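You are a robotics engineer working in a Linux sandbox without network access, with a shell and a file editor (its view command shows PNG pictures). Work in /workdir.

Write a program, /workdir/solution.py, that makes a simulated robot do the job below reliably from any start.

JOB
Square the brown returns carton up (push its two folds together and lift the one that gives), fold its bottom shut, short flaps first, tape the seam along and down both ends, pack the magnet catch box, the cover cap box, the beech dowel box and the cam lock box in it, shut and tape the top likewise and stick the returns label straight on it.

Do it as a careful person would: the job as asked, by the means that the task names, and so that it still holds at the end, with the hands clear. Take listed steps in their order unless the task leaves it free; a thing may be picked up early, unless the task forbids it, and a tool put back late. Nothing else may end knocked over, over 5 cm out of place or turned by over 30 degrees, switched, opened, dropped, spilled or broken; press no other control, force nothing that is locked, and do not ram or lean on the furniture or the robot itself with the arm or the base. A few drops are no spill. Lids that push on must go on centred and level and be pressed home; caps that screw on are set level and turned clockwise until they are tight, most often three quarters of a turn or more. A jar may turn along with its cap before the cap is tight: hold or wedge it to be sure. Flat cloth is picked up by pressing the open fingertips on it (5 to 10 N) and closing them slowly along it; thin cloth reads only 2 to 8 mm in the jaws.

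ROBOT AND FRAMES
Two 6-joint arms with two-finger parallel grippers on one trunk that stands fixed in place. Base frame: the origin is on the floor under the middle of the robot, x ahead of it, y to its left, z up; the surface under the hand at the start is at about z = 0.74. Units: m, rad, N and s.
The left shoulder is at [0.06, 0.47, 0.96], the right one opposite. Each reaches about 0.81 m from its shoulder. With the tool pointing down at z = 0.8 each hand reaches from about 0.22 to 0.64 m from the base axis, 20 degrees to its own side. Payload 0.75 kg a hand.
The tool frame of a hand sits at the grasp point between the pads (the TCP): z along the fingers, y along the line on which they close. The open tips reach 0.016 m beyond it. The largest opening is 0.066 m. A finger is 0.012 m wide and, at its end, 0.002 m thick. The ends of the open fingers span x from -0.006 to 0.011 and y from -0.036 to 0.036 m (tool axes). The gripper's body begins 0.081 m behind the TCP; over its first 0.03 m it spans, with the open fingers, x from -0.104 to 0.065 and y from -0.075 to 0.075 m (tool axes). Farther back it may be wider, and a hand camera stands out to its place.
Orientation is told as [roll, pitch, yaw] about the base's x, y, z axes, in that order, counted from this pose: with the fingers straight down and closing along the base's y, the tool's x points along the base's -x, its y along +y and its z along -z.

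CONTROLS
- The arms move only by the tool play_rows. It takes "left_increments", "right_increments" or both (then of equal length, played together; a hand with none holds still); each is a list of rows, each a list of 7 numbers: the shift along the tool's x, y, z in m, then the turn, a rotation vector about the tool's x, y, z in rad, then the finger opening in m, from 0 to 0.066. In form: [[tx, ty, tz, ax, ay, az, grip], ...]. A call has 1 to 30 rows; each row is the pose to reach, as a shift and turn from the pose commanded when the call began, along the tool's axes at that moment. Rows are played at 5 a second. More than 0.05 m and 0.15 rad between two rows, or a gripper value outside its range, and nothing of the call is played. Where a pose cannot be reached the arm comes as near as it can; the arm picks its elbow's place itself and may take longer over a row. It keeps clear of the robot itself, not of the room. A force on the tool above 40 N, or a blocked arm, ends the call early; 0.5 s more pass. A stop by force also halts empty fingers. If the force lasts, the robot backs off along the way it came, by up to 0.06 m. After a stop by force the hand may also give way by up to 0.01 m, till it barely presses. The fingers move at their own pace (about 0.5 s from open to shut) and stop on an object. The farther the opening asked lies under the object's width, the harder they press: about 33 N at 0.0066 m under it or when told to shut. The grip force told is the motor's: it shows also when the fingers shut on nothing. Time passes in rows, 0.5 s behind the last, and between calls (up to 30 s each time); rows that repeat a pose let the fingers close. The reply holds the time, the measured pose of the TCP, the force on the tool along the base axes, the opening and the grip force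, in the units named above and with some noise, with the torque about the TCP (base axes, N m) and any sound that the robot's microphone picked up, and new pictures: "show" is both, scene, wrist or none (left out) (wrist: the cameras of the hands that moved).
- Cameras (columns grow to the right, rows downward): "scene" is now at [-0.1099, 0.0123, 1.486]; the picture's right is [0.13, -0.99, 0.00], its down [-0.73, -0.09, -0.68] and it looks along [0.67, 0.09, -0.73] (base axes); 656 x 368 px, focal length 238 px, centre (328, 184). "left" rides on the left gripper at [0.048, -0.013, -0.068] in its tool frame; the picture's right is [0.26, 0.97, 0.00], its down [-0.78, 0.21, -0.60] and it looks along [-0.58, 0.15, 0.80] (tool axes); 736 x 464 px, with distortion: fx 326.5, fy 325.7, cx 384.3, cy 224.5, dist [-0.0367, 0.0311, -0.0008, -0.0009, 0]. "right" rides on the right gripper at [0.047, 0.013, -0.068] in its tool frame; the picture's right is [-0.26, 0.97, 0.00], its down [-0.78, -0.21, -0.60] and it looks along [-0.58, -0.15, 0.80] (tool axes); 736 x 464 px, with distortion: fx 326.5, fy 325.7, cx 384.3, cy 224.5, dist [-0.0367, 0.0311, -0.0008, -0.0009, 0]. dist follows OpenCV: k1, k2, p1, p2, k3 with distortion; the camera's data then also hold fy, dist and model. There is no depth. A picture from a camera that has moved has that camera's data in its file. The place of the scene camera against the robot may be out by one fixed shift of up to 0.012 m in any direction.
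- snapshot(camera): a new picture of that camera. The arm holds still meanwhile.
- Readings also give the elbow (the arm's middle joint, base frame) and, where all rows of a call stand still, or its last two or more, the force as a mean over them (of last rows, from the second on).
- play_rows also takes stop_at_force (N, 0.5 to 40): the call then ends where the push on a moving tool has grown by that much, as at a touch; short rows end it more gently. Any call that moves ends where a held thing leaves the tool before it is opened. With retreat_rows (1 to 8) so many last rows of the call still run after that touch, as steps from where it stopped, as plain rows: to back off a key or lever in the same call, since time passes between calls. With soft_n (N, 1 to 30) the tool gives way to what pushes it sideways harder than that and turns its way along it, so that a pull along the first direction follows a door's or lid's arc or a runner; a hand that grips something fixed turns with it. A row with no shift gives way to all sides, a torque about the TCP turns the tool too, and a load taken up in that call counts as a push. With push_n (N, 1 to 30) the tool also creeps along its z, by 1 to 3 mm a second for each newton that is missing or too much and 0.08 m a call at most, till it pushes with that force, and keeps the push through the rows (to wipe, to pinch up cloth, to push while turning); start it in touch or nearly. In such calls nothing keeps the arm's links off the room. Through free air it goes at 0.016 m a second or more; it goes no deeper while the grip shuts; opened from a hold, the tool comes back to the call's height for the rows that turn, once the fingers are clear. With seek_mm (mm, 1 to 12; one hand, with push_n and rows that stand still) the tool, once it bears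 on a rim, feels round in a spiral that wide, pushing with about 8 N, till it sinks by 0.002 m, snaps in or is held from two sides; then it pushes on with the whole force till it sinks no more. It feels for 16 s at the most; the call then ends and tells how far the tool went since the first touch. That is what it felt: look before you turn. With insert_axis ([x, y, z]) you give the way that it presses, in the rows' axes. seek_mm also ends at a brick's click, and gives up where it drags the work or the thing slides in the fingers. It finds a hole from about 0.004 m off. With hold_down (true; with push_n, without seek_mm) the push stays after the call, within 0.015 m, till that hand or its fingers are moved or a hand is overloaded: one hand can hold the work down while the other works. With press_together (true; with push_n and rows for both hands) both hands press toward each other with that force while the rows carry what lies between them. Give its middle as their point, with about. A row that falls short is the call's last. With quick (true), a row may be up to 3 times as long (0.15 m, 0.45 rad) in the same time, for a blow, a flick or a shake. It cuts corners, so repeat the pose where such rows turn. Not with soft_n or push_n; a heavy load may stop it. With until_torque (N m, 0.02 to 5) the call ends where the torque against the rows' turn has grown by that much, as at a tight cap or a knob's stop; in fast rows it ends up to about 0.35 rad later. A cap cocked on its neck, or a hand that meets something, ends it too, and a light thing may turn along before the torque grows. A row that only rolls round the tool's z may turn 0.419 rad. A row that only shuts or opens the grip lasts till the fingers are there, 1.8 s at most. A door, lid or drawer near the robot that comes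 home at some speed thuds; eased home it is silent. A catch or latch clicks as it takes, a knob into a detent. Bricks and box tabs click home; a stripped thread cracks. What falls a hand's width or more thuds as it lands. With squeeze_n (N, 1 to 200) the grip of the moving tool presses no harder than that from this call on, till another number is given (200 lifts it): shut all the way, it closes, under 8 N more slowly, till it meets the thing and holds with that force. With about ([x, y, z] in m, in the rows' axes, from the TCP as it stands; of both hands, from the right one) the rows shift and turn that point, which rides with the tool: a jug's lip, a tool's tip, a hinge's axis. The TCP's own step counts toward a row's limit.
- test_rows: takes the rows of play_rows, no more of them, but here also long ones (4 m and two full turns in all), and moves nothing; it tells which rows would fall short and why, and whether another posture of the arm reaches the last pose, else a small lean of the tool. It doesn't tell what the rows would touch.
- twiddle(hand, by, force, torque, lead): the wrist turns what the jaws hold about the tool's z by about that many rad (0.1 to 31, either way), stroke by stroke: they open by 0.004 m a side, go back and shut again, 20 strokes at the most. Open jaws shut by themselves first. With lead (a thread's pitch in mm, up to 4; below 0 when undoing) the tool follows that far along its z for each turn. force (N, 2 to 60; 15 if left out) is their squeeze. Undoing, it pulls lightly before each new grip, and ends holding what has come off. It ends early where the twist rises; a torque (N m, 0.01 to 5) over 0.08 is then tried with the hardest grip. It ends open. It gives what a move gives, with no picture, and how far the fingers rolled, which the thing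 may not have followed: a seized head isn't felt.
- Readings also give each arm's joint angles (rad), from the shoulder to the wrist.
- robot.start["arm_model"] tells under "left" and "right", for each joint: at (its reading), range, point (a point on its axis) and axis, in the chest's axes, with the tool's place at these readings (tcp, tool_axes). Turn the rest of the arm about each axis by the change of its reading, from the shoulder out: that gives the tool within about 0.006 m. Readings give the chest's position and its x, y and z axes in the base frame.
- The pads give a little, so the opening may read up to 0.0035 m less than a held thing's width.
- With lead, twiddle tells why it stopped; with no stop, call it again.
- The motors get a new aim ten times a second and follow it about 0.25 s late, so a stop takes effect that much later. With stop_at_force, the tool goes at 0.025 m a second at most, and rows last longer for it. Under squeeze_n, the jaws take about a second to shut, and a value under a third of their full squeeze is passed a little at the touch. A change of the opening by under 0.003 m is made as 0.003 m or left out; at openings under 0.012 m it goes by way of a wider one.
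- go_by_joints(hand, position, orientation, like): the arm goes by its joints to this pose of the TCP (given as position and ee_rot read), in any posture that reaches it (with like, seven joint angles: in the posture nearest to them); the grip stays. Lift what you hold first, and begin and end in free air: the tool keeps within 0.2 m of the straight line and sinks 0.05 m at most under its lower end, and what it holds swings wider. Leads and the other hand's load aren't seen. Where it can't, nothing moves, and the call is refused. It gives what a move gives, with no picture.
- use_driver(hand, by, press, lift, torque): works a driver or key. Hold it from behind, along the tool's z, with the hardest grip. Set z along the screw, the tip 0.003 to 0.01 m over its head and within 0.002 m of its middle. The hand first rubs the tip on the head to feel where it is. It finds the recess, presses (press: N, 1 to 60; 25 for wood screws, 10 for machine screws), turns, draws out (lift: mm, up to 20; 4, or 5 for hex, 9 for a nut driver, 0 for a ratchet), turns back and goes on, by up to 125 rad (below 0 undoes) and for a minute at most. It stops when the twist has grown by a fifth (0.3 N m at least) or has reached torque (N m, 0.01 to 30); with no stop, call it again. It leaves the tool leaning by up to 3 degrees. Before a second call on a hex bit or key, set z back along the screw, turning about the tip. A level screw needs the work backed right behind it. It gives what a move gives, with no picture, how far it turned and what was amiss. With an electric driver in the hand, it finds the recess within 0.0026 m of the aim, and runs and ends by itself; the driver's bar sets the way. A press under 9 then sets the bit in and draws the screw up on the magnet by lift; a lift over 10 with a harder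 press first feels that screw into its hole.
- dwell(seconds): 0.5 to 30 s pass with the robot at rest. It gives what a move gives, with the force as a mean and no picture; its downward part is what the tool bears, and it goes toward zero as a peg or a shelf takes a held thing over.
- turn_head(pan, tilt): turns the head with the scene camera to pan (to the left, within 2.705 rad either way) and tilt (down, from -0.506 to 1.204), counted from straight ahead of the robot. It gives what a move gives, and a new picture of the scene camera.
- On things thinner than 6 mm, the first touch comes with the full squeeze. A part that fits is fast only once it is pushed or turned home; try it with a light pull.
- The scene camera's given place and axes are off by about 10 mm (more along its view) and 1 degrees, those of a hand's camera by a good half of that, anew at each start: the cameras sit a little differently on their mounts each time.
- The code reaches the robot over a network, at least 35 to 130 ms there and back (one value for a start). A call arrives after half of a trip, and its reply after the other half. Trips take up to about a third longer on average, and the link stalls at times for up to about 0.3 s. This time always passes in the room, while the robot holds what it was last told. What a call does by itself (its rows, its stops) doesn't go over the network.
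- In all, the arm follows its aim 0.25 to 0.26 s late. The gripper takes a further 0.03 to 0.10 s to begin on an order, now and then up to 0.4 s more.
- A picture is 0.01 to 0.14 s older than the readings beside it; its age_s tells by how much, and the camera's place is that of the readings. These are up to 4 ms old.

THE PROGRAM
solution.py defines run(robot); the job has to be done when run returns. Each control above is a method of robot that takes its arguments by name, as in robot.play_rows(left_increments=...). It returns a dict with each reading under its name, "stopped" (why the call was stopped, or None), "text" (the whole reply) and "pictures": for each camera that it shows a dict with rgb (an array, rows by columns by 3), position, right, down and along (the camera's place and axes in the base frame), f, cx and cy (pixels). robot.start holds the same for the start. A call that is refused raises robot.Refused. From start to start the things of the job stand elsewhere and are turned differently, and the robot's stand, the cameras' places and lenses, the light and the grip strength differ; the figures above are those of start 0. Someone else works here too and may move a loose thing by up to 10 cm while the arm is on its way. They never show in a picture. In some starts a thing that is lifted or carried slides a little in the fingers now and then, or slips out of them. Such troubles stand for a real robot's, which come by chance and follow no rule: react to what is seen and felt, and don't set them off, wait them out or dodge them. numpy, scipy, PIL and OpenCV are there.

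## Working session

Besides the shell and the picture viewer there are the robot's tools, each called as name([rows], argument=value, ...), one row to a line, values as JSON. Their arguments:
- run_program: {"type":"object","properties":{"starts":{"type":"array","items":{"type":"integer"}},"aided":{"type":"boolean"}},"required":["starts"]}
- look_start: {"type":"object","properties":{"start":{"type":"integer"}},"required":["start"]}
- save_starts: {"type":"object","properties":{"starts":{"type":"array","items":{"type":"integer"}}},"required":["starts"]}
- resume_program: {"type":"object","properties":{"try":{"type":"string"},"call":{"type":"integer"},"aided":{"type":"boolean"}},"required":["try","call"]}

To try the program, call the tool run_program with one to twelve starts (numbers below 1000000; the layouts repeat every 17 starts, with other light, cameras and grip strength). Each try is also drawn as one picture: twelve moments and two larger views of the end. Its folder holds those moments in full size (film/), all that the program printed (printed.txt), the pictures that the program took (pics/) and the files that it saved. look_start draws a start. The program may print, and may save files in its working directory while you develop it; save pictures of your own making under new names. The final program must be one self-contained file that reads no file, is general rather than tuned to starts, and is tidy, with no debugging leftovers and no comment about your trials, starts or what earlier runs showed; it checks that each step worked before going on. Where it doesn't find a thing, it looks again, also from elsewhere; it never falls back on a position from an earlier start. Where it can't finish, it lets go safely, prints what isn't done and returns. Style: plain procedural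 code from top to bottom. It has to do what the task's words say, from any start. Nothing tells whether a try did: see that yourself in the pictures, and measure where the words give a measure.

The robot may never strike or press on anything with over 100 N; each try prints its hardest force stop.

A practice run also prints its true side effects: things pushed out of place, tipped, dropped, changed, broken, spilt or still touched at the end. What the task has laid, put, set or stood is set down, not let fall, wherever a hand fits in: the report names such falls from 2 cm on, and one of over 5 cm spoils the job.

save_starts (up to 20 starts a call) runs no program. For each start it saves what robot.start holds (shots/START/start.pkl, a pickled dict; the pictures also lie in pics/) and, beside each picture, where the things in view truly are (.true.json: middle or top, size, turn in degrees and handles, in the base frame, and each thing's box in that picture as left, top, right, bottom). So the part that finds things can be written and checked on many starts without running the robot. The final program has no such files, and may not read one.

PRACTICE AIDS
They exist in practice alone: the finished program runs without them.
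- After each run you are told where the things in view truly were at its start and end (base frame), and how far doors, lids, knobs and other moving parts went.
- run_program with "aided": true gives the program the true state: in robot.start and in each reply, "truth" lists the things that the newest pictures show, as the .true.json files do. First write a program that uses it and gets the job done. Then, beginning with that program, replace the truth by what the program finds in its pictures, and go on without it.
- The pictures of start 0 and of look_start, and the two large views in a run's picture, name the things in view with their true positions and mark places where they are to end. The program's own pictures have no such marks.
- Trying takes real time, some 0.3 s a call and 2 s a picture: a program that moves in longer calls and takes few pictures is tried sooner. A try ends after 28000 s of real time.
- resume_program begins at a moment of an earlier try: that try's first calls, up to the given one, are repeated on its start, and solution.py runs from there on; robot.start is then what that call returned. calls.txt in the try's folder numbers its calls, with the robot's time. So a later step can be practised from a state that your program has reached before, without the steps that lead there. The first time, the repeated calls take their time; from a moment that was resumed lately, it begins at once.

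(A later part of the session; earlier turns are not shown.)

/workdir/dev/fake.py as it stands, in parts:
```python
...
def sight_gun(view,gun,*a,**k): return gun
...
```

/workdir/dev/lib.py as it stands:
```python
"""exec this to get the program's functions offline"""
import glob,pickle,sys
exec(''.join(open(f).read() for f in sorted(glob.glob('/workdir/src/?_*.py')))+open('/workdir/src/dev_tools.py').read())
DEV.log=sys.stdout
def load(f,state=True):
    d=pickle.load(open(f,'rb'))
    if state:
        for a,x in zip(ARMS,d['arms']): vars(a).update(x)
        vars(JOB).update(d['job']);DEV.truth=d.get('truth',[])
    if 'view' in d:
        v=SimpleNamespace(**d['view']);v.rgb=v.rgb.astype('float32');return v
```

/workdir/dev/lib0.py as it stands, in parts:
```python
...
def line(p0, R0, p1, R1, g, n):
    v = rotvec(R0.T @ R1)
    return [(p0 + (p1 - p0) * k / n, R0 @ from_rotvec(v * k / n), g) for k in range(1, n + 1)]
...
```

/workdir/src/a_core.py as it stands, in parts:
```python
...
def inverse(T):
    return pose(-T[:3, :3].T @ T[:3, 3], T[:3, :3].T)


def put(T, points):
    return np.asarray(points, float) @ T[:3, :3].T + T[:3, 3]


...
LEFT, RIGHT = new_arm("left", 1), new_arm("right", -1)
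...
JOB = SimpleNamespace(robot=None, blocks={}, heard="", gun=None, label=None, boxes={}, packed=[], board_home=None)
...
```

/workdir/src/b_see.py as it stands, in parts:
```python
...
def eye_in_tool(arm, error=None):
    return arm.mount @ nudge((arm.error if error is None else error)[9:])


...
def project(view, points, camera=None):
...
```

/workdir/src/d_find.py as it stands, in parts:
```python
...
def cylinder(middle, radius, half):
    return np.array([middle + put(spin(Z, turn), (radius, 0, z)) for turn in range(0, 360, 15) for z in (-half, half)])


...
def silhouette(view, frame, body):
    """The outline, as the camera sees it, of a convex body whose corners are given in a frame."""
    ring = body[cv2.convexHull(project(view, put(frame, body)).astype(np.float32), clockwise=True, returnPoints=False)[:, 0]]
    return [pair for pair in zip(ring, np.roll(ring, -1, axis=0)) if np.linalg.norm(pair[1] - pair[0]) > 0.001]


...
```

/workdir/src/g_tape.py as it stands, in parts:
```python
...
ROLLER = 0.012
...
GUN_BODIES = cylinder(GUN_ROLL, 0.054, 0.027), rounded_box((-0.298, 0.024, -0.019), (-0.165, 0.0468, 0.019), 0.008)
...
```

resume_program(try="076_start0", call=71, aided=true)

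```text
start 0: the program ran to its end; ended at 193 s after 62 calls; force stops 0; side effects: none; picture: runs/079_start0/film.png
truly, at the start (base frame, m): brown returns carton middle [0.39, -0.04, 0.742], turned -88.0 degrees; magnet catch box middle [0.322, 0.259, 0.767], turned -33.0 degrees; brown returns carton inside top [0.346, -0.042, 0.818], turned -88.0 degrees; cover cap box middle [0.409, 0.203, 0.767], turned -33.0 degrees; beech dowel box middle [0.374, 0.34, 0.767], turned -33.0 degrees; cam lock box middle [0.461, 0.284, 0.767], turned -33.0 degrees; returns label middle [0.514, -0.385, 0.815], turned -90.0 degrees; brown returns carton front bottom flap middle [0.301, -0.044, 0.742], turned to 0.0 degrees (shut 90.0, open 0.0); brown returns carton left bottom flap middle [0.304, -0.013, 0.748], turned to 0.0 degrees (shut 90.0, open 0.0); brown returns carton back bottom flap middle [0.307, -0.193, 0.751], turned to 0.0 degrees (shut 90.0, open 0.0); brown returns carton left wall middle [0.389, -0.01, 0.748], turned to 2.0 degrees (shut 90.0, open 0.0); brown returns carton back wall middle [0.396, -0.19, 0.751], turned to 178.0 degrees (shut 90.0, open 0.0); brown returns carton front top flap middle [0.479, -0.037, 0.742], turned to 0.0 degrees (shut 90.0, open 0.0); brown returns carton left top flap middle [0.474, -0.007, 0.748], turned to 0.0 degrees (shut 90.0, open 0.0); brown returns carton back top flap middle [0.484, -0.187, 0.751], turned to 0.0 degrees (shut 90.0, open 0.0); returns board middle [0.392, 0.272, 0.744], turned -33.0 degrees
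truly, at the end (base frame, m): brown returns carton middle [0.382, -0.055, 0.742], turned -83.0 degrees; magnet catch box middle [0.322, 0.259, 0.767], turned -33.0 degrees; cover cap box middle [0.409, 0.203, 0.767], turned -33.0 degrees; beech dowel box middle [0.374, 0.34, 0.767], turned -33.0 degrees; cam lock box middle [0.461, 0.284, 0.767], turned -33.0 degrees; returns label middle [0.514, -0.385, 0.815], turned -90.0 degrees; brown returns carton right bottom flap middle [0.311, -0.172, 0.818], turned to 0.0 degrees (shut 90.0, open 0.0); red tape gun middle [0.419, -0.545, 0.769], turned -8.0 degrees; returns board middle [0.392, 0.272, 0.744], turned -33.0 degrees; brown returns carton right wall middle [0.395, -0.162, 0.819], turned to 89.6 degrees (shut 90.0, open 0.0); brown returns carton back bottom flap middle [0.294, -0.067, 0.895], turned to 0.0 degrees (shut 90.0, open 0.0); label feeder middle [0.54, -0.385, 0.777], turned -90.0 degrees; brown returns carton back wall middle [0.382, -0.056, 0.895], turned to 90.4 degrees (shut 90.0, open 0.0); brown returns carton right top flap middle [0.48, -0.151, 0.818], turned to -0.0 degrees (shut 90.0, open 0.0)
truly, parts that move: brown returns carton front bottom flap turns from 90 (shut) to 0 (open) degrees: 0 at the start, 0 to 0.4 on the way, 0.4 at the end; brown returns carton left bottom flap turns from 90 (shut) to 0 (open) degrees: 0 at the start, 0 to 0 on the way, 0 at the end; brown returns carton back bottom flap turns from 90 (shut) to 0 (open) degrees: 0 at the start, 0 to 0 on the way, 0 at the end; brown returns carton left wall turns from 90 (shut) to 0 (open) degrees: 2 at the start, 2 to 135 on the way, 89.6 at the end; brown returns carton back wall turns from 90 (shut) to 0 (open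) degrees: 178 at the start, 45 to 178 on the way, 90.4 at the end; brown returns carton front top flap turns from 90 (shut) to 0 (open) degrees: 0 at the start, 0 to 0 on the way, 0 at the end; brown returns carton left top flap turns from 90 (shut) to 0 (open) degrees: 0 at the start, 0 to 0 on the way, 0 at the end; brown returns carton back top flap turns from 90 (shut) to 0 (open) degrees: 0 at the start, 0 to 0 on the way, 0 at the end
```

```bash
cd /workdir && grep -v "^    [0-9]* [lr] p" runs/079_start0/log.txt | cut -c1-150 | tail -n +11
```

```text
   TOUCH [-0.8 -1.2]
   LOW 357.8 [-2.0 1.3 -0.0] [1.8 0.1 -1.0]
   UP [-1.7 0.9 0.1]
   SPAN 359.7 [-2.2 1.7 -0.4] [0.8 0.0 -0.7]
  v003r_c t=156 
   B 10 h 5 shrunk 1.3 [-2.5 1.3 0.4] [-0.7 0.6 -0.2] F [-1 10 0] [4 -7 -5] w46.2
  v004s_b t=157 K[0.394 -0.105 0.747] x[-0.03 1.00 0.00] z[1.00 0.03 -0.00] phi=2.0 
   B 14 h 12 shrunk 1.2 [-2.0 1.1 0.5] [-2.2 -0.1 -1.2] F [1 12 -2] [-0 -14 -5] w46.8
  v005s_b t=158 K[0.394 -0.106 0.750] x[-0.03 1.00 0.00] z[1.00 0.03 0.01] phi=4.3 
   B 16 h 24 shrunk 2.0 [-1.6 1.0 0.6] [-0.9 0.7 -0.3] F [-2 17 -2] [-1 -18 -5] w47.3
  v006s_b t=160 K[0.395 -0.105 0.756] x[-0.03 1.00 0.00] z[1.00 0.03 0.01] phi=9.6 
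   B 18 h 40 shrunk 4.2 [-1.9 0.3 0.8] [-1.2 1.8 0.5] F [0 16 -2] [-2 -17 -4] w47.0
  v007s_b t=161 K[0.395 -0.105 0.765] x[-0.03 1.00 0.01] z[1.00 0.03 0.00] phi=15.9 
   B 18 h 55 shrunk 7.3 [-1.3 -0.1 1.3] [-0.3 2.8 1.0] F [-1 16 -3] [-1 -16 -1] w46.8
  v008s_b t=162 K[0.395 -0.102 0.772] x[-0.03 1.00 0.01] z[1.00 0.03 -0.00] phi=22.3 
   B 20 h 65 shrunk 9.6 [-1.9 -0.2 1.1] [-0.2 2.8 1.6] F [-2 20 -2] [-1 -18 -0] w47.0
  v009s_b t=163 K[0.395 -0.101 0.778] x[-0.03 1.00 0.01] z[1.00 0.03 0.00] phi=26.6 
   A 35 [2.3 -2.8 2.3] [-0.5 0.2 -0.0] F [8 2 -8] [-1 -10 -1] w46.2
  v010s_phi35 t=165 K[0.396 -0.099 0.791] x[-0.03 1.00 0.03] z[1.00 0.03 0.01] phi=37.0 
   A 60 [1.9 -3.7 3.6] [-0.5 1.4 1.4] F [7 -3 -7] [-2 -5 -2] w45.4
  v011s_phi60 t=167 K[0.390 -0.085 0.815] x[-0.07 1.00 0.05] z[1.00 0.07 0.00] phi=63.8 
   A 85 [3.3 -2.7 7.5] [-0.2 1.0 -0.8] F [1 0 1] [-5 -8 2] w45.1
  v012s_phi85 t=169 K[0.382 -0.063 0.826] x[-0.11 0.99 0.07] z[0.99 0.11 0.00] phi=89.4 
   A 105 [0.2 -1.5 1.2] [-1.4 1.0 -0.2] F [6 -5 -7] [6 1 0] w45.1
  v013s_phi105 t=172 K[0.379 -0.058 0.848] x[-0.11 0.95 0.28] z[0.99 0.11 0.00] phi=106.4 
   A 137 [-1.9 1.4 -5.3] [1.3 -2.3 -0.0] F [-2 8 -8] [1 -5 6] w45.4
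  v014s_phi137 t=174 K[0.382 -0.074 0.887] x[-0.09 0.74 0.66] z[0.99 0.13 -0.01] phi=135.0 
   A 105 [2.2 -1.5 4.3] [-0.3 0.5 -0.0] F [0 1 2] [-6 -5 0] w44.9
  v015s_phi105 t=182 K[0.381 -0.053 0.844] x[-0.12 0.96 0.25] z[0.99 0.13 0.00] phi=107.4 
   A 90 [0.5 -0.2 1.9] [0.0 -0.8 -0.4] F [-5 7 6] [-7 -6 -1] w44.9
  v016s_phi90 t=184 K[0.382 -0.055 0.822] x[-0.12 0.99 0.03] z[0.99 0.12 0.00] phi=91.5 
  v017s_square_up t=193 K[0.382 -0.055 0.818] x[-0.12 0.99 -0.00] z[0.99 0.12 0.00] phi=89.6 
    carton r90 (0.379 -0.055 97.2) skew -0.1 flaps [0 -0 0 1] share 0.72 ERR [-2.6 0.4] 0.0 skew -0.4
    carton r90 (0.379 -0.055 97.2) skew -0.1 flaps [0 -0 0 1] share 0.73 ERR [-2.6 0.4] 0.1 skew -0.4
    carton r90 (0.379 -0.055 97.1) skew -0.3 flaps [0 -0 0 1] share 0.76 ERR [-2.6 0.5] -0.0 skew -0.4
    carton r90 (0.387 -0.119 97.3) skew -63.9 flaps [0 0 0 -0] share 0.31 ERR [5.2 -63.4] 0.2 skew -0.4
== end call 133 t=193 real 136
```

```bash
cd /workdir && sed -n '/== turn_on_side/,$p' runs/076_start3/log.txt | cut -c1-175; echo; sed -n '/== turn_on_side/,$p' runs/076_start8/log.txt | cut -c1-175
```

```text
== turn_on_side call 273 t=453 real 611
   ready turn the carton -0.50
   PLACE turn the carton 0.50 (0.385 -0.060 100)
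   places slide the carton 1.0
    274 l p[0.368 0.080 0.890] e[-2.2 0.4 -1.5] r[0.3 -0.1 0.0] f[-6 4 2] w65.6 q[0.6 0.4 2.0 1.4 0.7 -2.1]
    route 2 -0.002 [0.1   0.017]
    275 r p[0.404 -0.178 0.894] e[0.4 0.9 2.6] r[0.1 -0.5 0.5] f[-4 -2 2] w65.6 q[0.3 0.3 2.1 -1.8 -0.9 1.0]
  v063s_turn_on_side t=462 K[0.385 -0.050 0.866] x[-0.68 0.73 0.00] z[-0.00 0.00 -1.00] phi=88.2 bb=90 fb=90 lb=92
    carton r180 (0.387 -0.049 133.1) skew -1.8 flaps [90 90 90 90] share 0.81 ERR [2.6 1.2] 0.2 skew -1.8
    277 l p[0.370 0.055 0.891] e[0.3 0.9 -0.7] r[0.2 -0.2 0.1] f[-6 5 2] w65.8 q[0.6 0.4 1.9 1.4 0.7 -2.0]
    277 r p[0.406 -0.154 0.892] e[0.9 -0.7 0.6] r[-0.2 -0.4 0.1] f[-5 -5 3] w65.6 q[0.4 0.3 2.0 -1.8 -0.9 1.0]
    278 l p[0.367 0.051 0.891] e[-3.0 -3.3 -0.8] r[0.2 0.0 -0.1] f[-6 4 0] w65.8 q[0.7 0.4 1.9 1.4 0.7 -2.0]
    278 r p[0.404 -0.150 0.892] e[-1.1 3.9 0.9] r[-0.1 -0.1 0.3] f[-4 -3 2] w65.6 q[0.4 0.3 2.0 -1.8 -0.9 1.0]
    279 l p[0.411 0.040 0.890] e[-7.1 -2.5 -1.0] r[0.2 0.2 -0.5] f[-10 6 -0] w65.8 q[0.6 0.7 1.3 1.0 1.3 -1.9]
    279 r p[0.355 -0.157 0.893] e[2.0 2.0 1.5] r[0.4 -0.4 0.2] f[7 2 -4] w65.8 q[0.6 0.1 2.4 -0.9 -0.4 0.6]
    280 l p[0.421 0.034 0.890] e[-5.4 -3.3 -1.2] r[0.3 -0.0 -0.8] f[-12 8 1] w66.0 q[0.6 0.8 1.1 1.0 1.4 -1.9]
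    280 r p[0.346 -0.156 0.892] e[2.8 0.7 0.4] r[0.1 -0.0 0.1] f[6 2 -4] w65.8 q[0.7 0.0 2.5 -0.5 -0.4 0.4]
    281 l p[0.427 0.037 0.890] e[-0.2 -0.2 -1.4] r[0.5 -0.2 -0.3] f[-11 6 1] w65.6 q[0.6 0.9 1.1 1.0 1.4 -1.9]
    281 r p[0.343 -0.157 0.889] e[-0.4 -0.1 -2.2] r[-0.1 0.3 -0.0] f[5 3 -5] w65.6 q[0.7 0.0 2.5 -0.5 -0.4 0.4]
    282 l p[0.442 0.057 0.898] e[0.8 0.0 -3.5] r[0.3 -0.3 -0.2] f[-2 -0 -4] w65.6 q[0.5 0.9 1.0 1.0 1.4 -1.9]
    282 r p[0.330 -0.177 0.901] e[0.7 0.7 -1.0] r[-0.2 -0.2 -0.1] f[1 1 -6] w65.6 q[0.7 -0.1 2.6 -0.6 -0.4 0.4]
  v064s_turn_on_side t=472 K[0.387 -0.061 0.866] x[-0.22 0.98 -0.00] z[0.00 -0.00 -1.00] phi=88.2 bb=90 fb=90 lb=92
    carton r180 (0.390 -0.061 102.7) skew -2.0 flaps [90 89 90 90] share 0.88 ERR [2.8 0.6] 0.1 skew -1.8
   ready turn the carton 0.21
   PLACE turn the carton 0.48 (0.370 -0.100 86)
   places turn the carton 0.96
    route 2 -0.002 [0.013 0.017]
    284 l p[0.330 0.062 0.872] e[1.6 2.0 0.3] r[0.0 0.0 -0.3] f[-4 3 4] w65.6 q[0.7 0.6 2.3 -0.7 -1.2 0.2]
    route 3 -0.002 [0.012 0.019]
    285 r p[0.368 -0.262 0.903] e[-17.9 -63.8 36.9] r[-16.9 -8.5 7.5] f[-6 0 2] w65.6 q[0.1 0.4 2.0 1.1 1.4 0.7]
    286 r p[0.386 -0.195 0.872] e[-0.6 1.5 0.4] r[0.3 -0.3 0.3] f[1 -0 2] w65.6 q[0.2 0.7 2.0 1.5 1.5 0.5]
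  v065s_turn_on_side t=496 K[0.387 -0.061 0.866] x[-0.22 0.98 -0.00] z[0.00 -0.00 -1.00] phi=88.2 bb=90 fb=90 lb=92
    carton r180 (0.390 -0.061 102.4) skew -1.5 flaps [90 89 90 90] share 0.88 ERR [2.9 0.1] -0.2 skew -1.8
    288 l p[0.334 0.040 0.872] e[0.0 1.0 0.1] r[-0.1 -0.2 0.0] f[-5 6 6] w65.8 q[0.8 0.6 2.2 -0.6 -1.2 0.2]
    288 r p[0.382 -0.175 0.870] e[-0.2 -0.2 -1.5] r[-0.2 0.0 0.1] f[1 -1 -0] w65.6 q[0.2 0.7 2.0 1.5 1.4 0.5]
    289 l p[0.332 0.037 0.872] e[-1.5 -1.8 0.0] r[0.0 0.2 -0.2] f[-7 14 3] w65.6 q[0.8 0.6 2.2 -0.6 -1.2 0.2]
    289 r p[0.383 -0.175 0.870] e[0.8 0.1 -1.5] r[-0.1 0.4 -0.7] f[9 -11 1] w65.8 q[0.2 0.7 2.0 1.5 1.4 0.5]
    290 l p[0.382 0.008 0.868] e[-0.5 -0.6 1.4] r[0.2 -0.8 -0.3] f[-6 13 3] w65.8 q[0.6 0.9 1.7 -1.2 -1.4 2.2]
    290 r p[0.368 -0.209 0.867] e[0.6 0.9 0.1] r[-0.1 -0.4 -0.0] f[0 -8 2] w65.8 q[0.1 0.7 2.2 1.7 1.5 1.9]
    291 l p[0.382 0.009 0.856] e[-0.8 -0.4 1.4] r[0.2 -0.6 -0.3] f[-7 12 4] w65.8 q[0.6 0.9 1.7 -1.2 -1.4 2.1]
    291 r p[0.369 -0.209 0.856] e[1.9 1.1 1.0] r[-0.1 -0.4 -0.1] f[-5 -8 4] w65.6 q[0.1 0.7 2.2 1.7 1.5 1.9]
    292 l p[0.383 0.009 0.855] e[0.0 -0.3 0.3] r[-0.1 -0.4 -0.2] f[-6 4 4] w65.6 q[0.6 0.9 1.6 -1.2 -1.4 2.1]
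    292 r p[0.371 -0.210 0.855] e[3.6 -0.0 0.4] r[-0.1 -0.8 -0.2] f[-1 -0 3] w65.6 q[0.1 0.7 2.1 1.7 1.5 1.8]
    293 l p[0.383 0.030 0.865] e[-0.6 -1.2 -0.3] r[0.3 -0.4 -0.4] f[7 -4 -6] w65.6 q[0.6 0.8 1.7 -1.3 -1.4 2.1]
    293 r p[0.367 -0.232 0.864] e[1.1 -0.4 -1.4] r[-0.2 -0.4 -0.2] f[5 2 -7] w65.6 q[0.1 0.7 2.2 1.6 1.5 1.9]
  v066s_turn_on_side t=508 K[0.378 -0.102 0.818] x[0.04 1.00 -0.00] z[-1.00 0.04 0.00] phi=88.2 bb=90 fb=90 lb=91
    carton r270 (0.380 -0.102 88.1) skew -1.7 flaps [-0 -3 -0 -1] share 0.74 ERR [2.2 0.2] 0.3 skew -1.8
    carton r180 (0.333 -0.098 87.8) skew 1.5 flaps [90 89 90 90] share 0.68 ERR [-44.7 4.0] 0.1 skew -1.8
== turn_upright call 294 t=508 real 686
   ready turn the carton 0.00
   PLACE turn the carton 0.50 (0.370 -0.080 86)
   places slide the carton 0.72
    route 3 -0.002 [ 0.017 -0.028]
    295 l p[0.308 -0.000 0.871] e[0.4 -6.5 25.9] r[-3.5 -0.2 0.2] f[-5 6 21] w66.0 q[1.2 0.4 2.1 0.8 -0.5 -0.5]
    route 3 -0.001 [0.019 0.017]
    296 r p[0.409 -0.251 0.953] e[-43.8 -43.7 104.8] r[-36.0 65.8 -57.2] f[-9 -1 1] w65.6 q[0.1 0.5 1.6 1.0 1.7 -0.7]
    297 r p[0.450 -0.209 0.841] e[-2.6 1.2 -3.1] r[-0.2 -0.3 0.4] f[2 0 2] w65.6 q[0.3 0.8 1.3 0.7 1.5 -2.2]
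  v067s_turn_upright t=533 K[0.370 -0.102 0.823] x[0.05 1.00 0.00] z[-0.99 0.05 -0.09] phi=88.2 bb=90 bt=5 fb=90 ft=40 lb=91
    carton r270 (0.373 -0.102 87.0) skew -1.6 flaps [-0 -3 -0 -2] share 0.57 ERR [3.4 0.1] -0.0 skew -1.8
   TROUBLE the carton has been moved
    299 l p[0.295 0.019 0.858] e[-2.0 6.7 -31.9] r[4.7 0.8 -0.6] f[3 -8 -3] w65.8 q[1.2 0.4 2.1 1.0 -0.4 -0.6]
    300 l p[0.281 0.032 0.903] e[-4.3 6.4 -37.5] r[5.6 0.9 -0.8] f[2 -5 -3] w65.6 q[1.3 0.2 2.2 1.3 -0.4 -1.0]
    301 r p[0.459 -0.220 0.857] e[-1.0 -0.1 -7.4] r[-0.6 1.0 -0.0] f[-2 0 -5] w65.6 q[0.3 0.8 1.2 0.7 1.6 -2.2]
    302 r p[0.471 -0.233 0.907] e[1.3 -2.2 -10.9] r[-1.0 1.4 -0.2] f[1 0 -4] w65.6 q[0.2 0.8 1.1 0.7 1.7 -2.1]
    303 l p[0.310 0.054 0.967] e[38.4 -356.5 -98.5] r[-26.6 -24.0 -30.0] f[4 -6 -2] w65.6 q[1.0 0.0 2.2 1.4 -0.1 -1.2]
    !! None left hand out of reach, approached as far as the arm can: row 3 (row 3: the arm can't take that pose from this posture; short by 0.006 m and 0.017 rad)
FAILED <run_path>.Trouble: a pose is out of reach ['line 2331, in persist', 'line 2320, in back_off', 'line 815, in park', 'line 804, in swing', 'line 348, in follow', 'line 2

== turn_on_side call 335 t=546 real 720
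   ready turn the carton -0.73
   PLACE turn the carton 0.50 (0.385 -0.120 107)
   places slide the carton 1.0
    336 l p[0.378 0.080 0.894] e[0.8 -0.9 2.4] r[0.3 -0.2 0.0] f[-5 5 2] w65.9 q[0.6 0.4 1.9 1.3 0.8 -2.1]
    route 2 -0.003 [0.1   0.017]
    337 r p[0.408 -0.178 0.893] e[1.1 -0.6 1.1] r[-0.2 -0.6 0.4] f[1 -0 3] w65.7 q[0.3 0.3 2.0 1.3 0.9 -2.1]
  v080s_turn_on_side t=556 K[0.381 -0.051 0.866] x[-0.68 0.73 -0.00] z[0.00 -0.00 -1.00] phi=87.8 bb=90 fb=90 ft=2 lb=92
    carton r180 (0.392 -0.048 132.5) skew -1.9 flaps [90 90 90 90] share 0.78 ERR [11.0 3.2] -0.6 skew -2.2
    339 l p[0.376 0.057 0.892] e[0.3 0.6 1.0] r[0.4 -0.5 0.0] f[-5 6 2] w65.9 q[0.7 0.4 1.9 1.3 0.8 -2.0]
    339 r p[0.408 -0.154 0.892] e[-0.2 -1.8 0.3] r[-0.2 -0.3 0.1] f[-7 -5 2] w65.7 q[0.4 0.3 2.0 1.3 0.9 -2.1]
    340 l p[0.374 0.053 0.893] e[-2.0 -3.3 1.7] r[0.2 -0.4 -0.2] f[-4 5 3] w65.9 q[0.7 0.4 1.9 1.3 0.8 -2.0]
    340 r p[0.409 -0.150 0.893] e[0.4 2.3 1.3] r[0.0 -0.2 -0.1] f[-7 -3 2] w65.7 q[0.4 0.3 2.0 1.3 0.9 -2.1]
    341 l p[0.402 -0.007 0.893] e[-6.6 -2.5 1.4] r[-0.1 -0.4 -0.4] f[-7 8 1] w65.9 q[0.7 0.8 1.2 1.0 1.1 -1.8]
    341 r p[0.365 -0.210 0.893] e[1.2 1.5 1.8] r[-0.0 -0.3 0.5] f[8 0 -4] w65.7 q[0.4 0.1 2.4 1.8 0.6 -2.3]
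    342 l p[0.409 -0.022 0.893] e[-6.1 -3.1 1.5] r[0.2 -0.3 -0.8] f[-11 10 2] w65.9 q[0.7 0.9 1.0 0.9 1.3 -1.8]
    342 r p[0.355 -0.220 0.893] e[0.0 1.0 1.0] r[0.1 -0.2 0.3] f[8 1 -5] w65.8 q[0.4 0.0 2.5 1.9 0.6 -2.4]
    343 l p[0.412 -0.020 0.891] e[-2.5 -1.1 0.0] r[0.2 -0.2 -0.6] f[-8 5 2] w65.9 q[0.7 0.9 1.0 0.9 1.3 -1.8]
    343 r p[0.355 -0.221 0.892] e[-0.2 0.4 0.9] r[-0.1 -0.3 0.2] f[5 2 -2] w65.7 q[0.4 0.0 2.5 1.9 0.6 -2.4]
    344 l p[0.426 0.004 0.897] e[-0.3 0.2 -4.0] r[0.3 -0.1 -0.3] f[0 -1 -4] w65.9 q[0.6 0.8 1.1 0.9 1.3 -1.8]
    344 r p[0.345 -0.244 0.901] e[1.3 -0.5 -0.8] r[-0.3 -0.1 -0.2] f[1 1 -5] w65.7 q[0.3 -0.1 2.6 1.8 0.6 -2.3]
  v081s_turn_on_side t=564 K[0.379 -0.122 0.866] x[-0.35 0.94 0.00] z[0.00 0.00 -1.00] phi=87.8 bb=90 fb=90 lb=92
    carton r180 (0.389 -0.121 110.0) skew -1.4 flaps [90 89 90 90] share 0.85 ERR [10.4 1.4] -0.3 skew -2.2
   ready turn the carton 0.30
   PLACE turn the carton 0.42 (0.355 -0.160 93)
   places turn the carton 0.74
    route 3 0.0 [0.014 0.017]
    346 l p[0.342 -0.057 1.091] e[28.8 -49.1 212.5] r[-22.8 -14.5 -0.2] f[1 -0 2] w65.9 q[1.0 0.4 1.9 -0.3 -1.1 0.1]
    347 l p[0.322 -0.021 0.927] e[8.9 -12.6 53.6] r[-8.6 0.1 0.6] f[3 -6 32] w65.9 q[1.0 0.5 2.1 -0.3 -1.1 0.2]
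    route 3 0.0 [0.014 0.02 ]
    348 r p[0.404 -0.257 0.873] e[0.4 -0.8 1.3] r[-0.1 -0.7 -0.1] f[3 -0 2] w65.7 q[0.0 0.8 1.9 1.4 1.7 -1.1]
  v082s_turn_on_side t=600 K[0.375 -0.114 0.873] x[-0.34 0.94 -0.07] z[0.02 -0.07 -1.00] phi=87.8 bb=90 fb=90 ft=2 lb=92
    carton r180 (0.392 -0.118 111.3) skew -2.3 flaps [90 89 90 90] share 0.61 ERR [17.6 -4.3] 1.1 skew -2.2
    350 l p[0.329 -0.037 0.928] e[8.0 -7.6 54.7] r[-7.5 -0.0 0.5] f[-8 21 30] w65.9 q[1.0 0.6 2.0 -0.3 -1.0 0.2]
    350 r p[0.397 -0.237 0.871] e[1.3 -1.8 -0.7] r[-0.1 -0.3 0.0] f[8 -3 -6] w65.7 q[0.1 0.8 1.9 1.4 1.7 -1.1]
    351 l p[0.330 -0.038 0.929] e[9.2 -8.9 55.5] r[-7.7 -0.1 0.6] f[-8 25 29] w65.9 q[1.0 0.6 2.0 -0.3 -1.0 0.2]
    351 r p[0.397 -0.237 0.871] e[1.5 -1.5 -0.8] r[-0.2 -0.2 -0.5] f[11 -14 -8] w65.7 q[0.1 0.8 1.9 1.4 1.7 -1.1]
    352 l p[0.363 -0.060 0.970] e[8.4 -9.7 99.9] r[-11.5 -4.1 0.4] f[-8 11 24] w62.6 q[0.8 0.7 1.7 -1.0 -1.3 2.0]
    352 r p[0.370 -0.273 0.861] e[3.9 -4.2 -5.7] r[0.2 0.7 -1.0] f[2 0 2] w65.7 q[-0.1 0.6 2.2 1.4 1.5 0.4]
    353 l p[0.365 -0.061 0.971] e[10.4 -11.4 112.1] r[-12.8 -4.5 0.3] f[-10 15 27] w62.0 q[0.8 0.8 1.6 -0.9 -1.3 2.0]
    353 r p[0.368 -0.273 0.849] e[2.3 -4.1 -6.1] r[0.2 0.7 -1.2] f[-6 1 4] w65.7 q[-0.1 0.7 2.2 1.4 1.5 0.3]
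    354 l p[0.366 -0.060 0.970] e[11.8 -9.9 111.2] r[-13.1 -4.8 0.4] f[-7 8 29] w62.0 q[0.8 0.8 1.6 -0.9 -1.3 2.0]
    354 r p[0.373 -0.279 0.846] e[6.8 -9.8 -8.5] r[-0.4 0.6 -2.0] f[-2 -0 2] w65.7 q[-0.1 0.7 2.2 1.4 1.5 0.3]
    355 l p[0.362 -0.036 0.958] e[8.9 -7.9 90.0] r[-10.8 -2.9 0.0] f[2 -4 14] w63.6 q[0.8 0.7 1.7 -1.0 -1.3 2.0]
    355 r p[0.373 -0.300 0.856] e[5.2 -9.2 -9.0] r[-0.4 0.8 -1.8] f[7 0 -7] w65.7 q[-0.1 0.6 2.2 1.4 1.5 0.4]
  v083s_turn_on_side t=612 K[0.392 -0.137 0.875] x[-0.38 0.92 -0.09] z[0.03 -0.08 -1.00] phi=87.8 bb=90 bt=4 fb=90 ft=-3 lb=92
    carton r270 (0.457 -0.127 117.3) skew 0.9 flaps [-1 -3 -0 -3] share 0.43 ERR [64.2 9.8] 4.6 skew -2.2
    carton r180 (0.412 -0.144 113.2) skew -2.6 flaps [90 89 90 90] share 0.50 ERR [19.7 -6.4] 0.5 skew -2.2
  v084s_turn_on_side t=615 K[0.392 -0.137 0.875] x[-0.38 0.92 -0.09] z[0.03 -0.09 -1.00] phi=87.8 bb=90 bt=4 fb=90 ft=-3 lb=92
    carton r270 (0.457 -0.127 117.5) skew 0.5 flaps [-1 -3 -0 -3] share 0.41 ERR [64.5 9.7] 4.8 skew -2.2
    carton r180 (0.412 -0.143 113.3) skew -2.7 flaps [90 89 90 90] share 0.50 ERR [19.9 -6.7] 0.6 skew -2.2
  v085s_turn_on_side t=617 K[0.392 -0.136 0.875] x[-0.38 0.92 -0.09] z[0.03 -0.09 -1.00] phi=87.8 bb=90 bt=4 fb=90 ft=-3 lb=92
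    carton r270 (0.457 -0.127 117.6) skew 0.3 flaps [-1 -3 -0 -3] share 0.40 ERR [64.8 9.4] 4.9 skew -2.2
    carton r180 (0.412 -0.143 113.4) skew -2.8 flaps [90 89 90 90] share 0.48 ERR [20.1 -6.8] 0.7 skew -2.2
   TROUBLE the carton is not to be seen as it should stand
    362 l p[0.362 -0.016 0.954] e[-2.0 -0.7 -10.1] r[1.7 0.8 -0.0] f[1 -5 6] w64.4 q[0.7 0.7 1.8 -1.0 -1.3 2.0]
    363 l p[0.366 0.005 0.968] e[1.2 0.3 -32.7] r[3.8 2.3 0.2] f[6 -6 -5] w65.9 q[0.7 0.6 1.9 -1.1 -1.3 2.1]
    364 r p[0.371 -0.320 0.875] e[-0.9 0.7 4.6] r[0.2 -0.4 0.5] f[-2 2 -6] w65.7 q[-0.2 0.6 2.2 1.3 1.6 0.4]
    365 r p[0.371 -0.341 0.917] e[-1.8 0.0 4.9] r[0.0 -0.1 0.4] f[-1 2 -5] w65.7 q[-0.3 0.4 2.2 1.2 1.6 0.5]
    366 l p[0.537 0.231 1.056] e[258.8 -184.0 -13.2] r[-36.7 -34.1 14.2] f[7 -4 -2] w65.9 q[0.5 0.0 2.0 -0.3 -0.0 0.7]
    !! None left hand out of reach, approached as far as the arm can: row 14 (row 14: the arm can't take that pose from this posture; short by 0.023 m and 0.087 rad)
FAILED <run_path>.Trouble: a pose is out of reach ['line 2331, in persist', 'line 2320, in back_off', 'line 815, in park', 'line 804, in swing', 'line 348, in follow', 'line 2
```

```bash
cd /workdir && python3 - <<'E'
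exec(open('/workdir/dev/lib.py').read())
ims=[]
for f in ['runs/076_start8/v081s_turn_on_side.pkl','runs/076_start8/v082s_turn_on_side.pkl','runs/076_start3/v066s_turn_on_side.pkl','runs/076_start3/v067s_turn_upright.pkl']:
    v=load(f); ims.append(cv2.resize(v.rgb.astype('uint8')[100:320,190:520],None,fx=2.2,fy=2.2,interpolation=cv2.INTER_CUBIC))
cv2.imwrite('dev/v.png',np.vstack([np.hstack(ims[:2]),np.hstack(ims[2:])])[...,::-1])
E
```

```text
(no output)
```

View /workdir/dev/v.png

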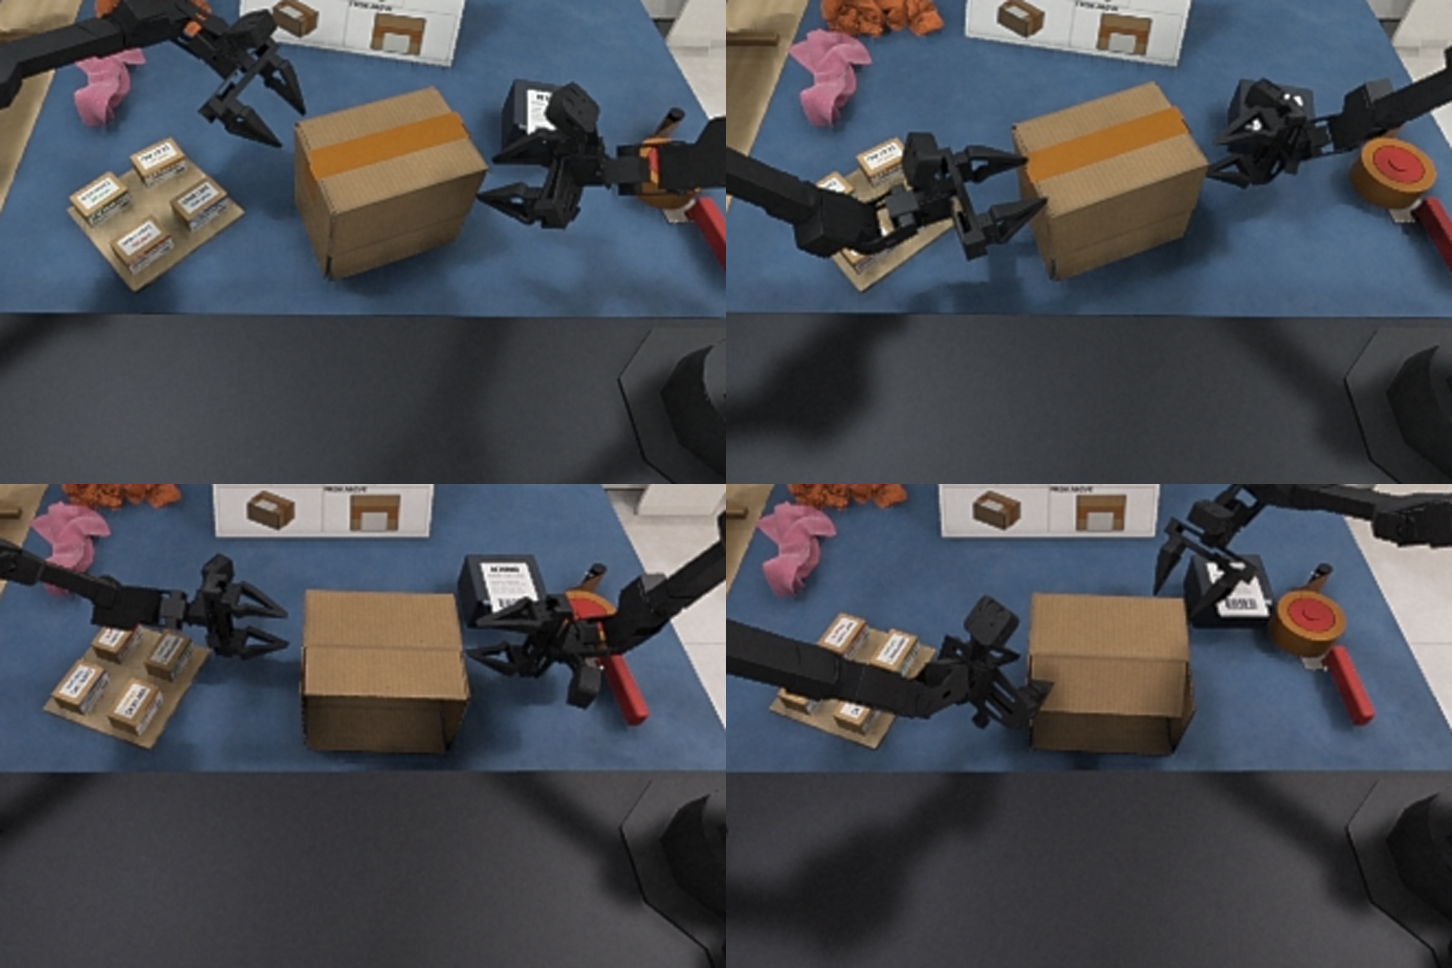

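```bash
cd /workdir && sed -n '/== tape_seam/,$p' runs/076_start14/log.txt | grep -v "^    [0-9]* [lr] p" | cut -c1-150; echo; for s in 3 8; do sed -n '/== tape_seam/,/== turn_on/p' runs/076_start$s/log.txt | grep -v "^    [0-9]* [lr] p" | cut -c1-130 | grep -E "gun |carton r|  R " | head -16; done
```

```text
== tape_seam call 264 t=462 real 555
  v067r_tape_seam t=470 
    gun [0.5 0.1 -0.0 -3.1 4.3 -0.7] 0.84
  v068r_tape_seam t=476 
    gun [1.9 -0.3 2.3 -17.9 4.1 -12.3] 0.68
  v069s_tape_seam t=487 K[0.373 -0.046 0.867] x[-0.68 0.73 -0.01] z[0.01 -0.00 -1.00] phi=88.9 bb=90 fb=89 lb=92
    carton r180 (0.384 -0.044 132.7) skew -1.1 flaps [90 90 90 90] share 0.88 ERR [10.8 2.6] -0.3 skew -1.1
   taping 1.0
    route 2 0.005 [0.067 0.035]
  v070r_tape_seam t=496 
    gun [-5.2 4.1 -8.0 95.6 74.6 16.9] 0.56
  R [-126 0 -48] off [0.5 0.4 -2.7] pull 0.0 aside 0.0 w21.7 e5 -4 
  R [-121 0 -48] off [4.5 1.2 -2.5] pull 0.0 aside -0.1 w21.7 e5 42 
  R [-121 0 -34] off [5.8 0.1 1.1] pull 1.0 aside -0.4 w22.0 e5 48 
  R [-121 0 -18] off [6.9 1.1 -0.1] pull 0.7 aside -0.4 w22.0 e5 49 
  R [-126 0 -18] off [1.9 -1.4 6.4] pull 0.7 aside -0.7 w21.7 e5 -5 
  R [-126 0 -48] off [-0.9 -0.3 2.0] pull 0.0 aside -0.3 w21.7 e5 3 
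  R [-121 0 -48] off [6.6 1.8 0.3] pull 0.0 aside -0.3 w22.3 e5 45 
  R [-121 0 -34] off [9.9 -0.4 3.5] pull 1.0 aside -0.7 w22.9 e5 47 
  R [-121 0 -18] off [11.2 0.8 -0.1] pull -0.0 aside -0.6 w22.9 e5 49 
  R [-126 0 -18] off [1.9 -0.5 2.6] pull -0.0 aside -0.8 w21.7 e5 -1 
  R [-126 0 -48] off [-2.1 -1.1 2.5] pull 0.0 aside -0.7 w21.7 e5 2 
  R [-121 0 -48] off [8.9 1.8 1.3] pull 0.0 aside -0.4 w22.9 e5 52 
  R [-121 0 -34] off [12.8 -0.1 2.9] pull 1.0 aside -0.9 w23.5 e5 51 
  R [-121 0 -18] off [13.4 -0.9 1.6] pull 0.1 aside -0.8 w23.5 e5 55 
  R [-126 0 -18] off [-0.2 -0.7 0.4] pull -0.3 aside -0.6 w22.3 e5 3 
   TROUBLE the tape does not stick to the carton
FAILED <run_path>.Trouble: the tape does not stick to the carton ['line 2424, in dev_run', 'line 2326, in persist', 'line 1725, in tape_seam', 'line 1

    gun [-0.1 0.5 0.1 0.7 0.5 -2.2] 0.84
    gun [0.6 -0.8 2.0 -40.6 38.7 -10.9] 0.64
    carton r180 (0.390 -0.049 133.0) skew -1.4 flaps [90 90 90 90] share 0.86 ERR [3.5 1.1] -0.1 skew -1.9
    gun [1.7 -0.5 1.0 37.1 33.4 1.7] 0.53
  R [-126 0 -48] off [0.9 1.6 -5.1] pull 0.0 aside 0.0 w21.6 e5 -1 
  R [-121 0 -48] off [9.6 2.0 -3.7] pull 0.0 aside -0.4 w21.6 e5 29 
  R [-121 0 -34] off [6.2 1.4 -2.9] pull 1.0 aside -0.9 w21.8 e5 34  rip
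  R [-121 0 -18] off [7.7 -0.9 4.0] pull 1.9 aside -1.2 w21.8 e5 49  rip rip
  R [-121 0 -2] off [7.5 -0.1 0.1] pull 0.7 aside -1.0 w21.8 e5 19   
  R [-119 0 10] off [13.4 -1.2 4.8] pull 0.6 aside -1.0 w21.6 e5 11   
  R [-113 0 20] off [8.0 0.6 1.9] pull -0.8 aside -0.7 w21.6 e5 11   
  R [-95 0 22] off [9.5 0.6 -2.7] pull 2.0 aside -0.8 w21.6 e5 -0   
  R [-92 0 17] off [-1.3 0.2 -8.5] pull -0.9 aside -1.0 w22.0 e5 -38    rip
  R [-70 0 14] off [-3.0 2.4 -1.6] pull -0.5 aside -1.1 w22.2 e5 -51    rip rip
  R [-45 0 14] off [-0.9 1.1 -0.9] pull 0.4 aside -1.7 w22.2 e5 -56 ip rip rip
  R [-20 0 14] off [-0.3 -0.9 0.5] pull 0.5 aside -1.9 w22.0 e5 -1 p rip, rip
    gun [-1.3 -1.2 0.9 0.8 -3.6 -1.3] 0.87
    gun [-3.8 0.4 -2.2 18.0 10.3 0.0] 0.53
    carton r180 (0.393 -0.047 132.6) skew -1.8 flaps [90 90 90 90] share 0.84 ERR [10.5 2.9] -0.4 skew -2.2
    gun [1.5 -0.8 1.4 -13.3 53.4 -4.1] 0.53
  R [-126 0 -48] off [-1.2 0.1 -5.1] pull 0.0 aside 0.0 w21.7 e5 -2 
  R [-121 0 -48] off [8.9 1.1 -1.6] pull 0.0 aside -0.0 w21.7 e5 13 
  R [-121 0 -34] off [5.9 0.3 0.5] pull 1.0 aside -0.3 w21.7 e5 35  rip
  R [-121 0 -18] off [6.1 0.1 -0.9] pull 0.8 aside -0.4 w21.7 e5 51  rip
  R [-121 0 -2] off [6.4 -0.2 -0.5] pull 1.1 aside -0.4 w21.7 e5 29   rip
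  R [-119 0 10] off [9.9 -0.5 2.7] pull 1.2 aside -0.4 w21.7 e5 20   rip rip
  R [-113 0 20] off [11.8 -0.2 4.1] pull 0.4 aside -0.2 w21.7 e5 9   rip rip
  R [-95 0 22] off [9.4 -0.0 -1.4] pull 2.0 aside -0.2 w21.7 e5 -9   rip rip
  R [-92 0 17] off [-3.2 2.6 -6.3] pull -0.8 aside -0.2 w22.5 e5 -62 ip rip rip
  R [-70 0 14] off [-2.0 2.9 -3.0] pull 0.1 aside -0.8 w22.7 e5 -66 ip rip rip
  R [-45 0 14] off [-0.5 2.5 -2.3] pull 0.7 aside -1.5 w22.7 e5 -46 ip rip rip
  R [-20 0 14] off [-0.1 -2.3 2.2] pull 0.5 aside -2.1 w22.8 e5 -24 p rip, rip
```

```bash
cd /workdir && cat > dev/g1.py <<'E'
exec(open('/workdir/dev/lib.py').read())
ims=[]
for f in sys.argv[1:]:
    v=load(glob.glob(f)[0]); im=v.rgb.astype('uint8').copy()
    tool=v.camera@inverse(eye_in_tool(RIGHT))
    g0=tool@inverse(JOB.hold)
    g1=sight_gun(v,g0,(0.006, 0.0015, 0.006, 0.015, 0.12, 0.015),0.008,0.35)
    for g,c in ((g0,(0,255,0)),(g1,(255,255,0))):
        if g is None: continue
        for body in GUN_BODIES+(cylinder(0*X,ROLLER,0.025),):
            for a,b in silhouette(v,g,body):
                p=project(v,put(g,[a,b])); cv2.line(im,tuple(p[0].round().astype(int)),tuple(p[1].round().astype(int)),c,1)
    ims.append(im)
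while len(ims)%2: ims.append(ims[0]*0)
cv2.imwrite('/workdir/dev/v.png',np.vstack([np.hstack(ims[k:k+2]) for k in range(0,len(ims),2)])[...,::-1])
E
ls runs/076_start3/*r_tape* runs/076_start8/*r_tape*; python3 dev/g1.py 'runs/076_start14/v068r*' 'runs/076_start14/v070r*' $(ls runs/076_start3/*r_tape* | tail -1) $(ls runs/076_start8/*r_tape* | tail -1)
```

```text
runs/076_start3/v053r_tape_seam.pkl
runs/076_start3/v054r_tape_seam.pkl
runs/076_start3/v056r_tape_seam.pkl
runs/076_start8/v070r_tape_seam.pkl
runs/076_start8/v071r_tape_seam.pkl
runs/076_start8/v073r_tape_seam.pkl
    gun [1.9 -0.3 2.3 -17.9 4.1 -12.3] 0.68
    gun [-5.2 4.1 -8.0 95.6 74.6 16.9] 0.56
    gun [1.7 -0.5 1.0 37.1 33.4 1.7] 0.53
    gun [1.5 -0.8 1.4 -13.3 53.4 -4.1] 0.53
```

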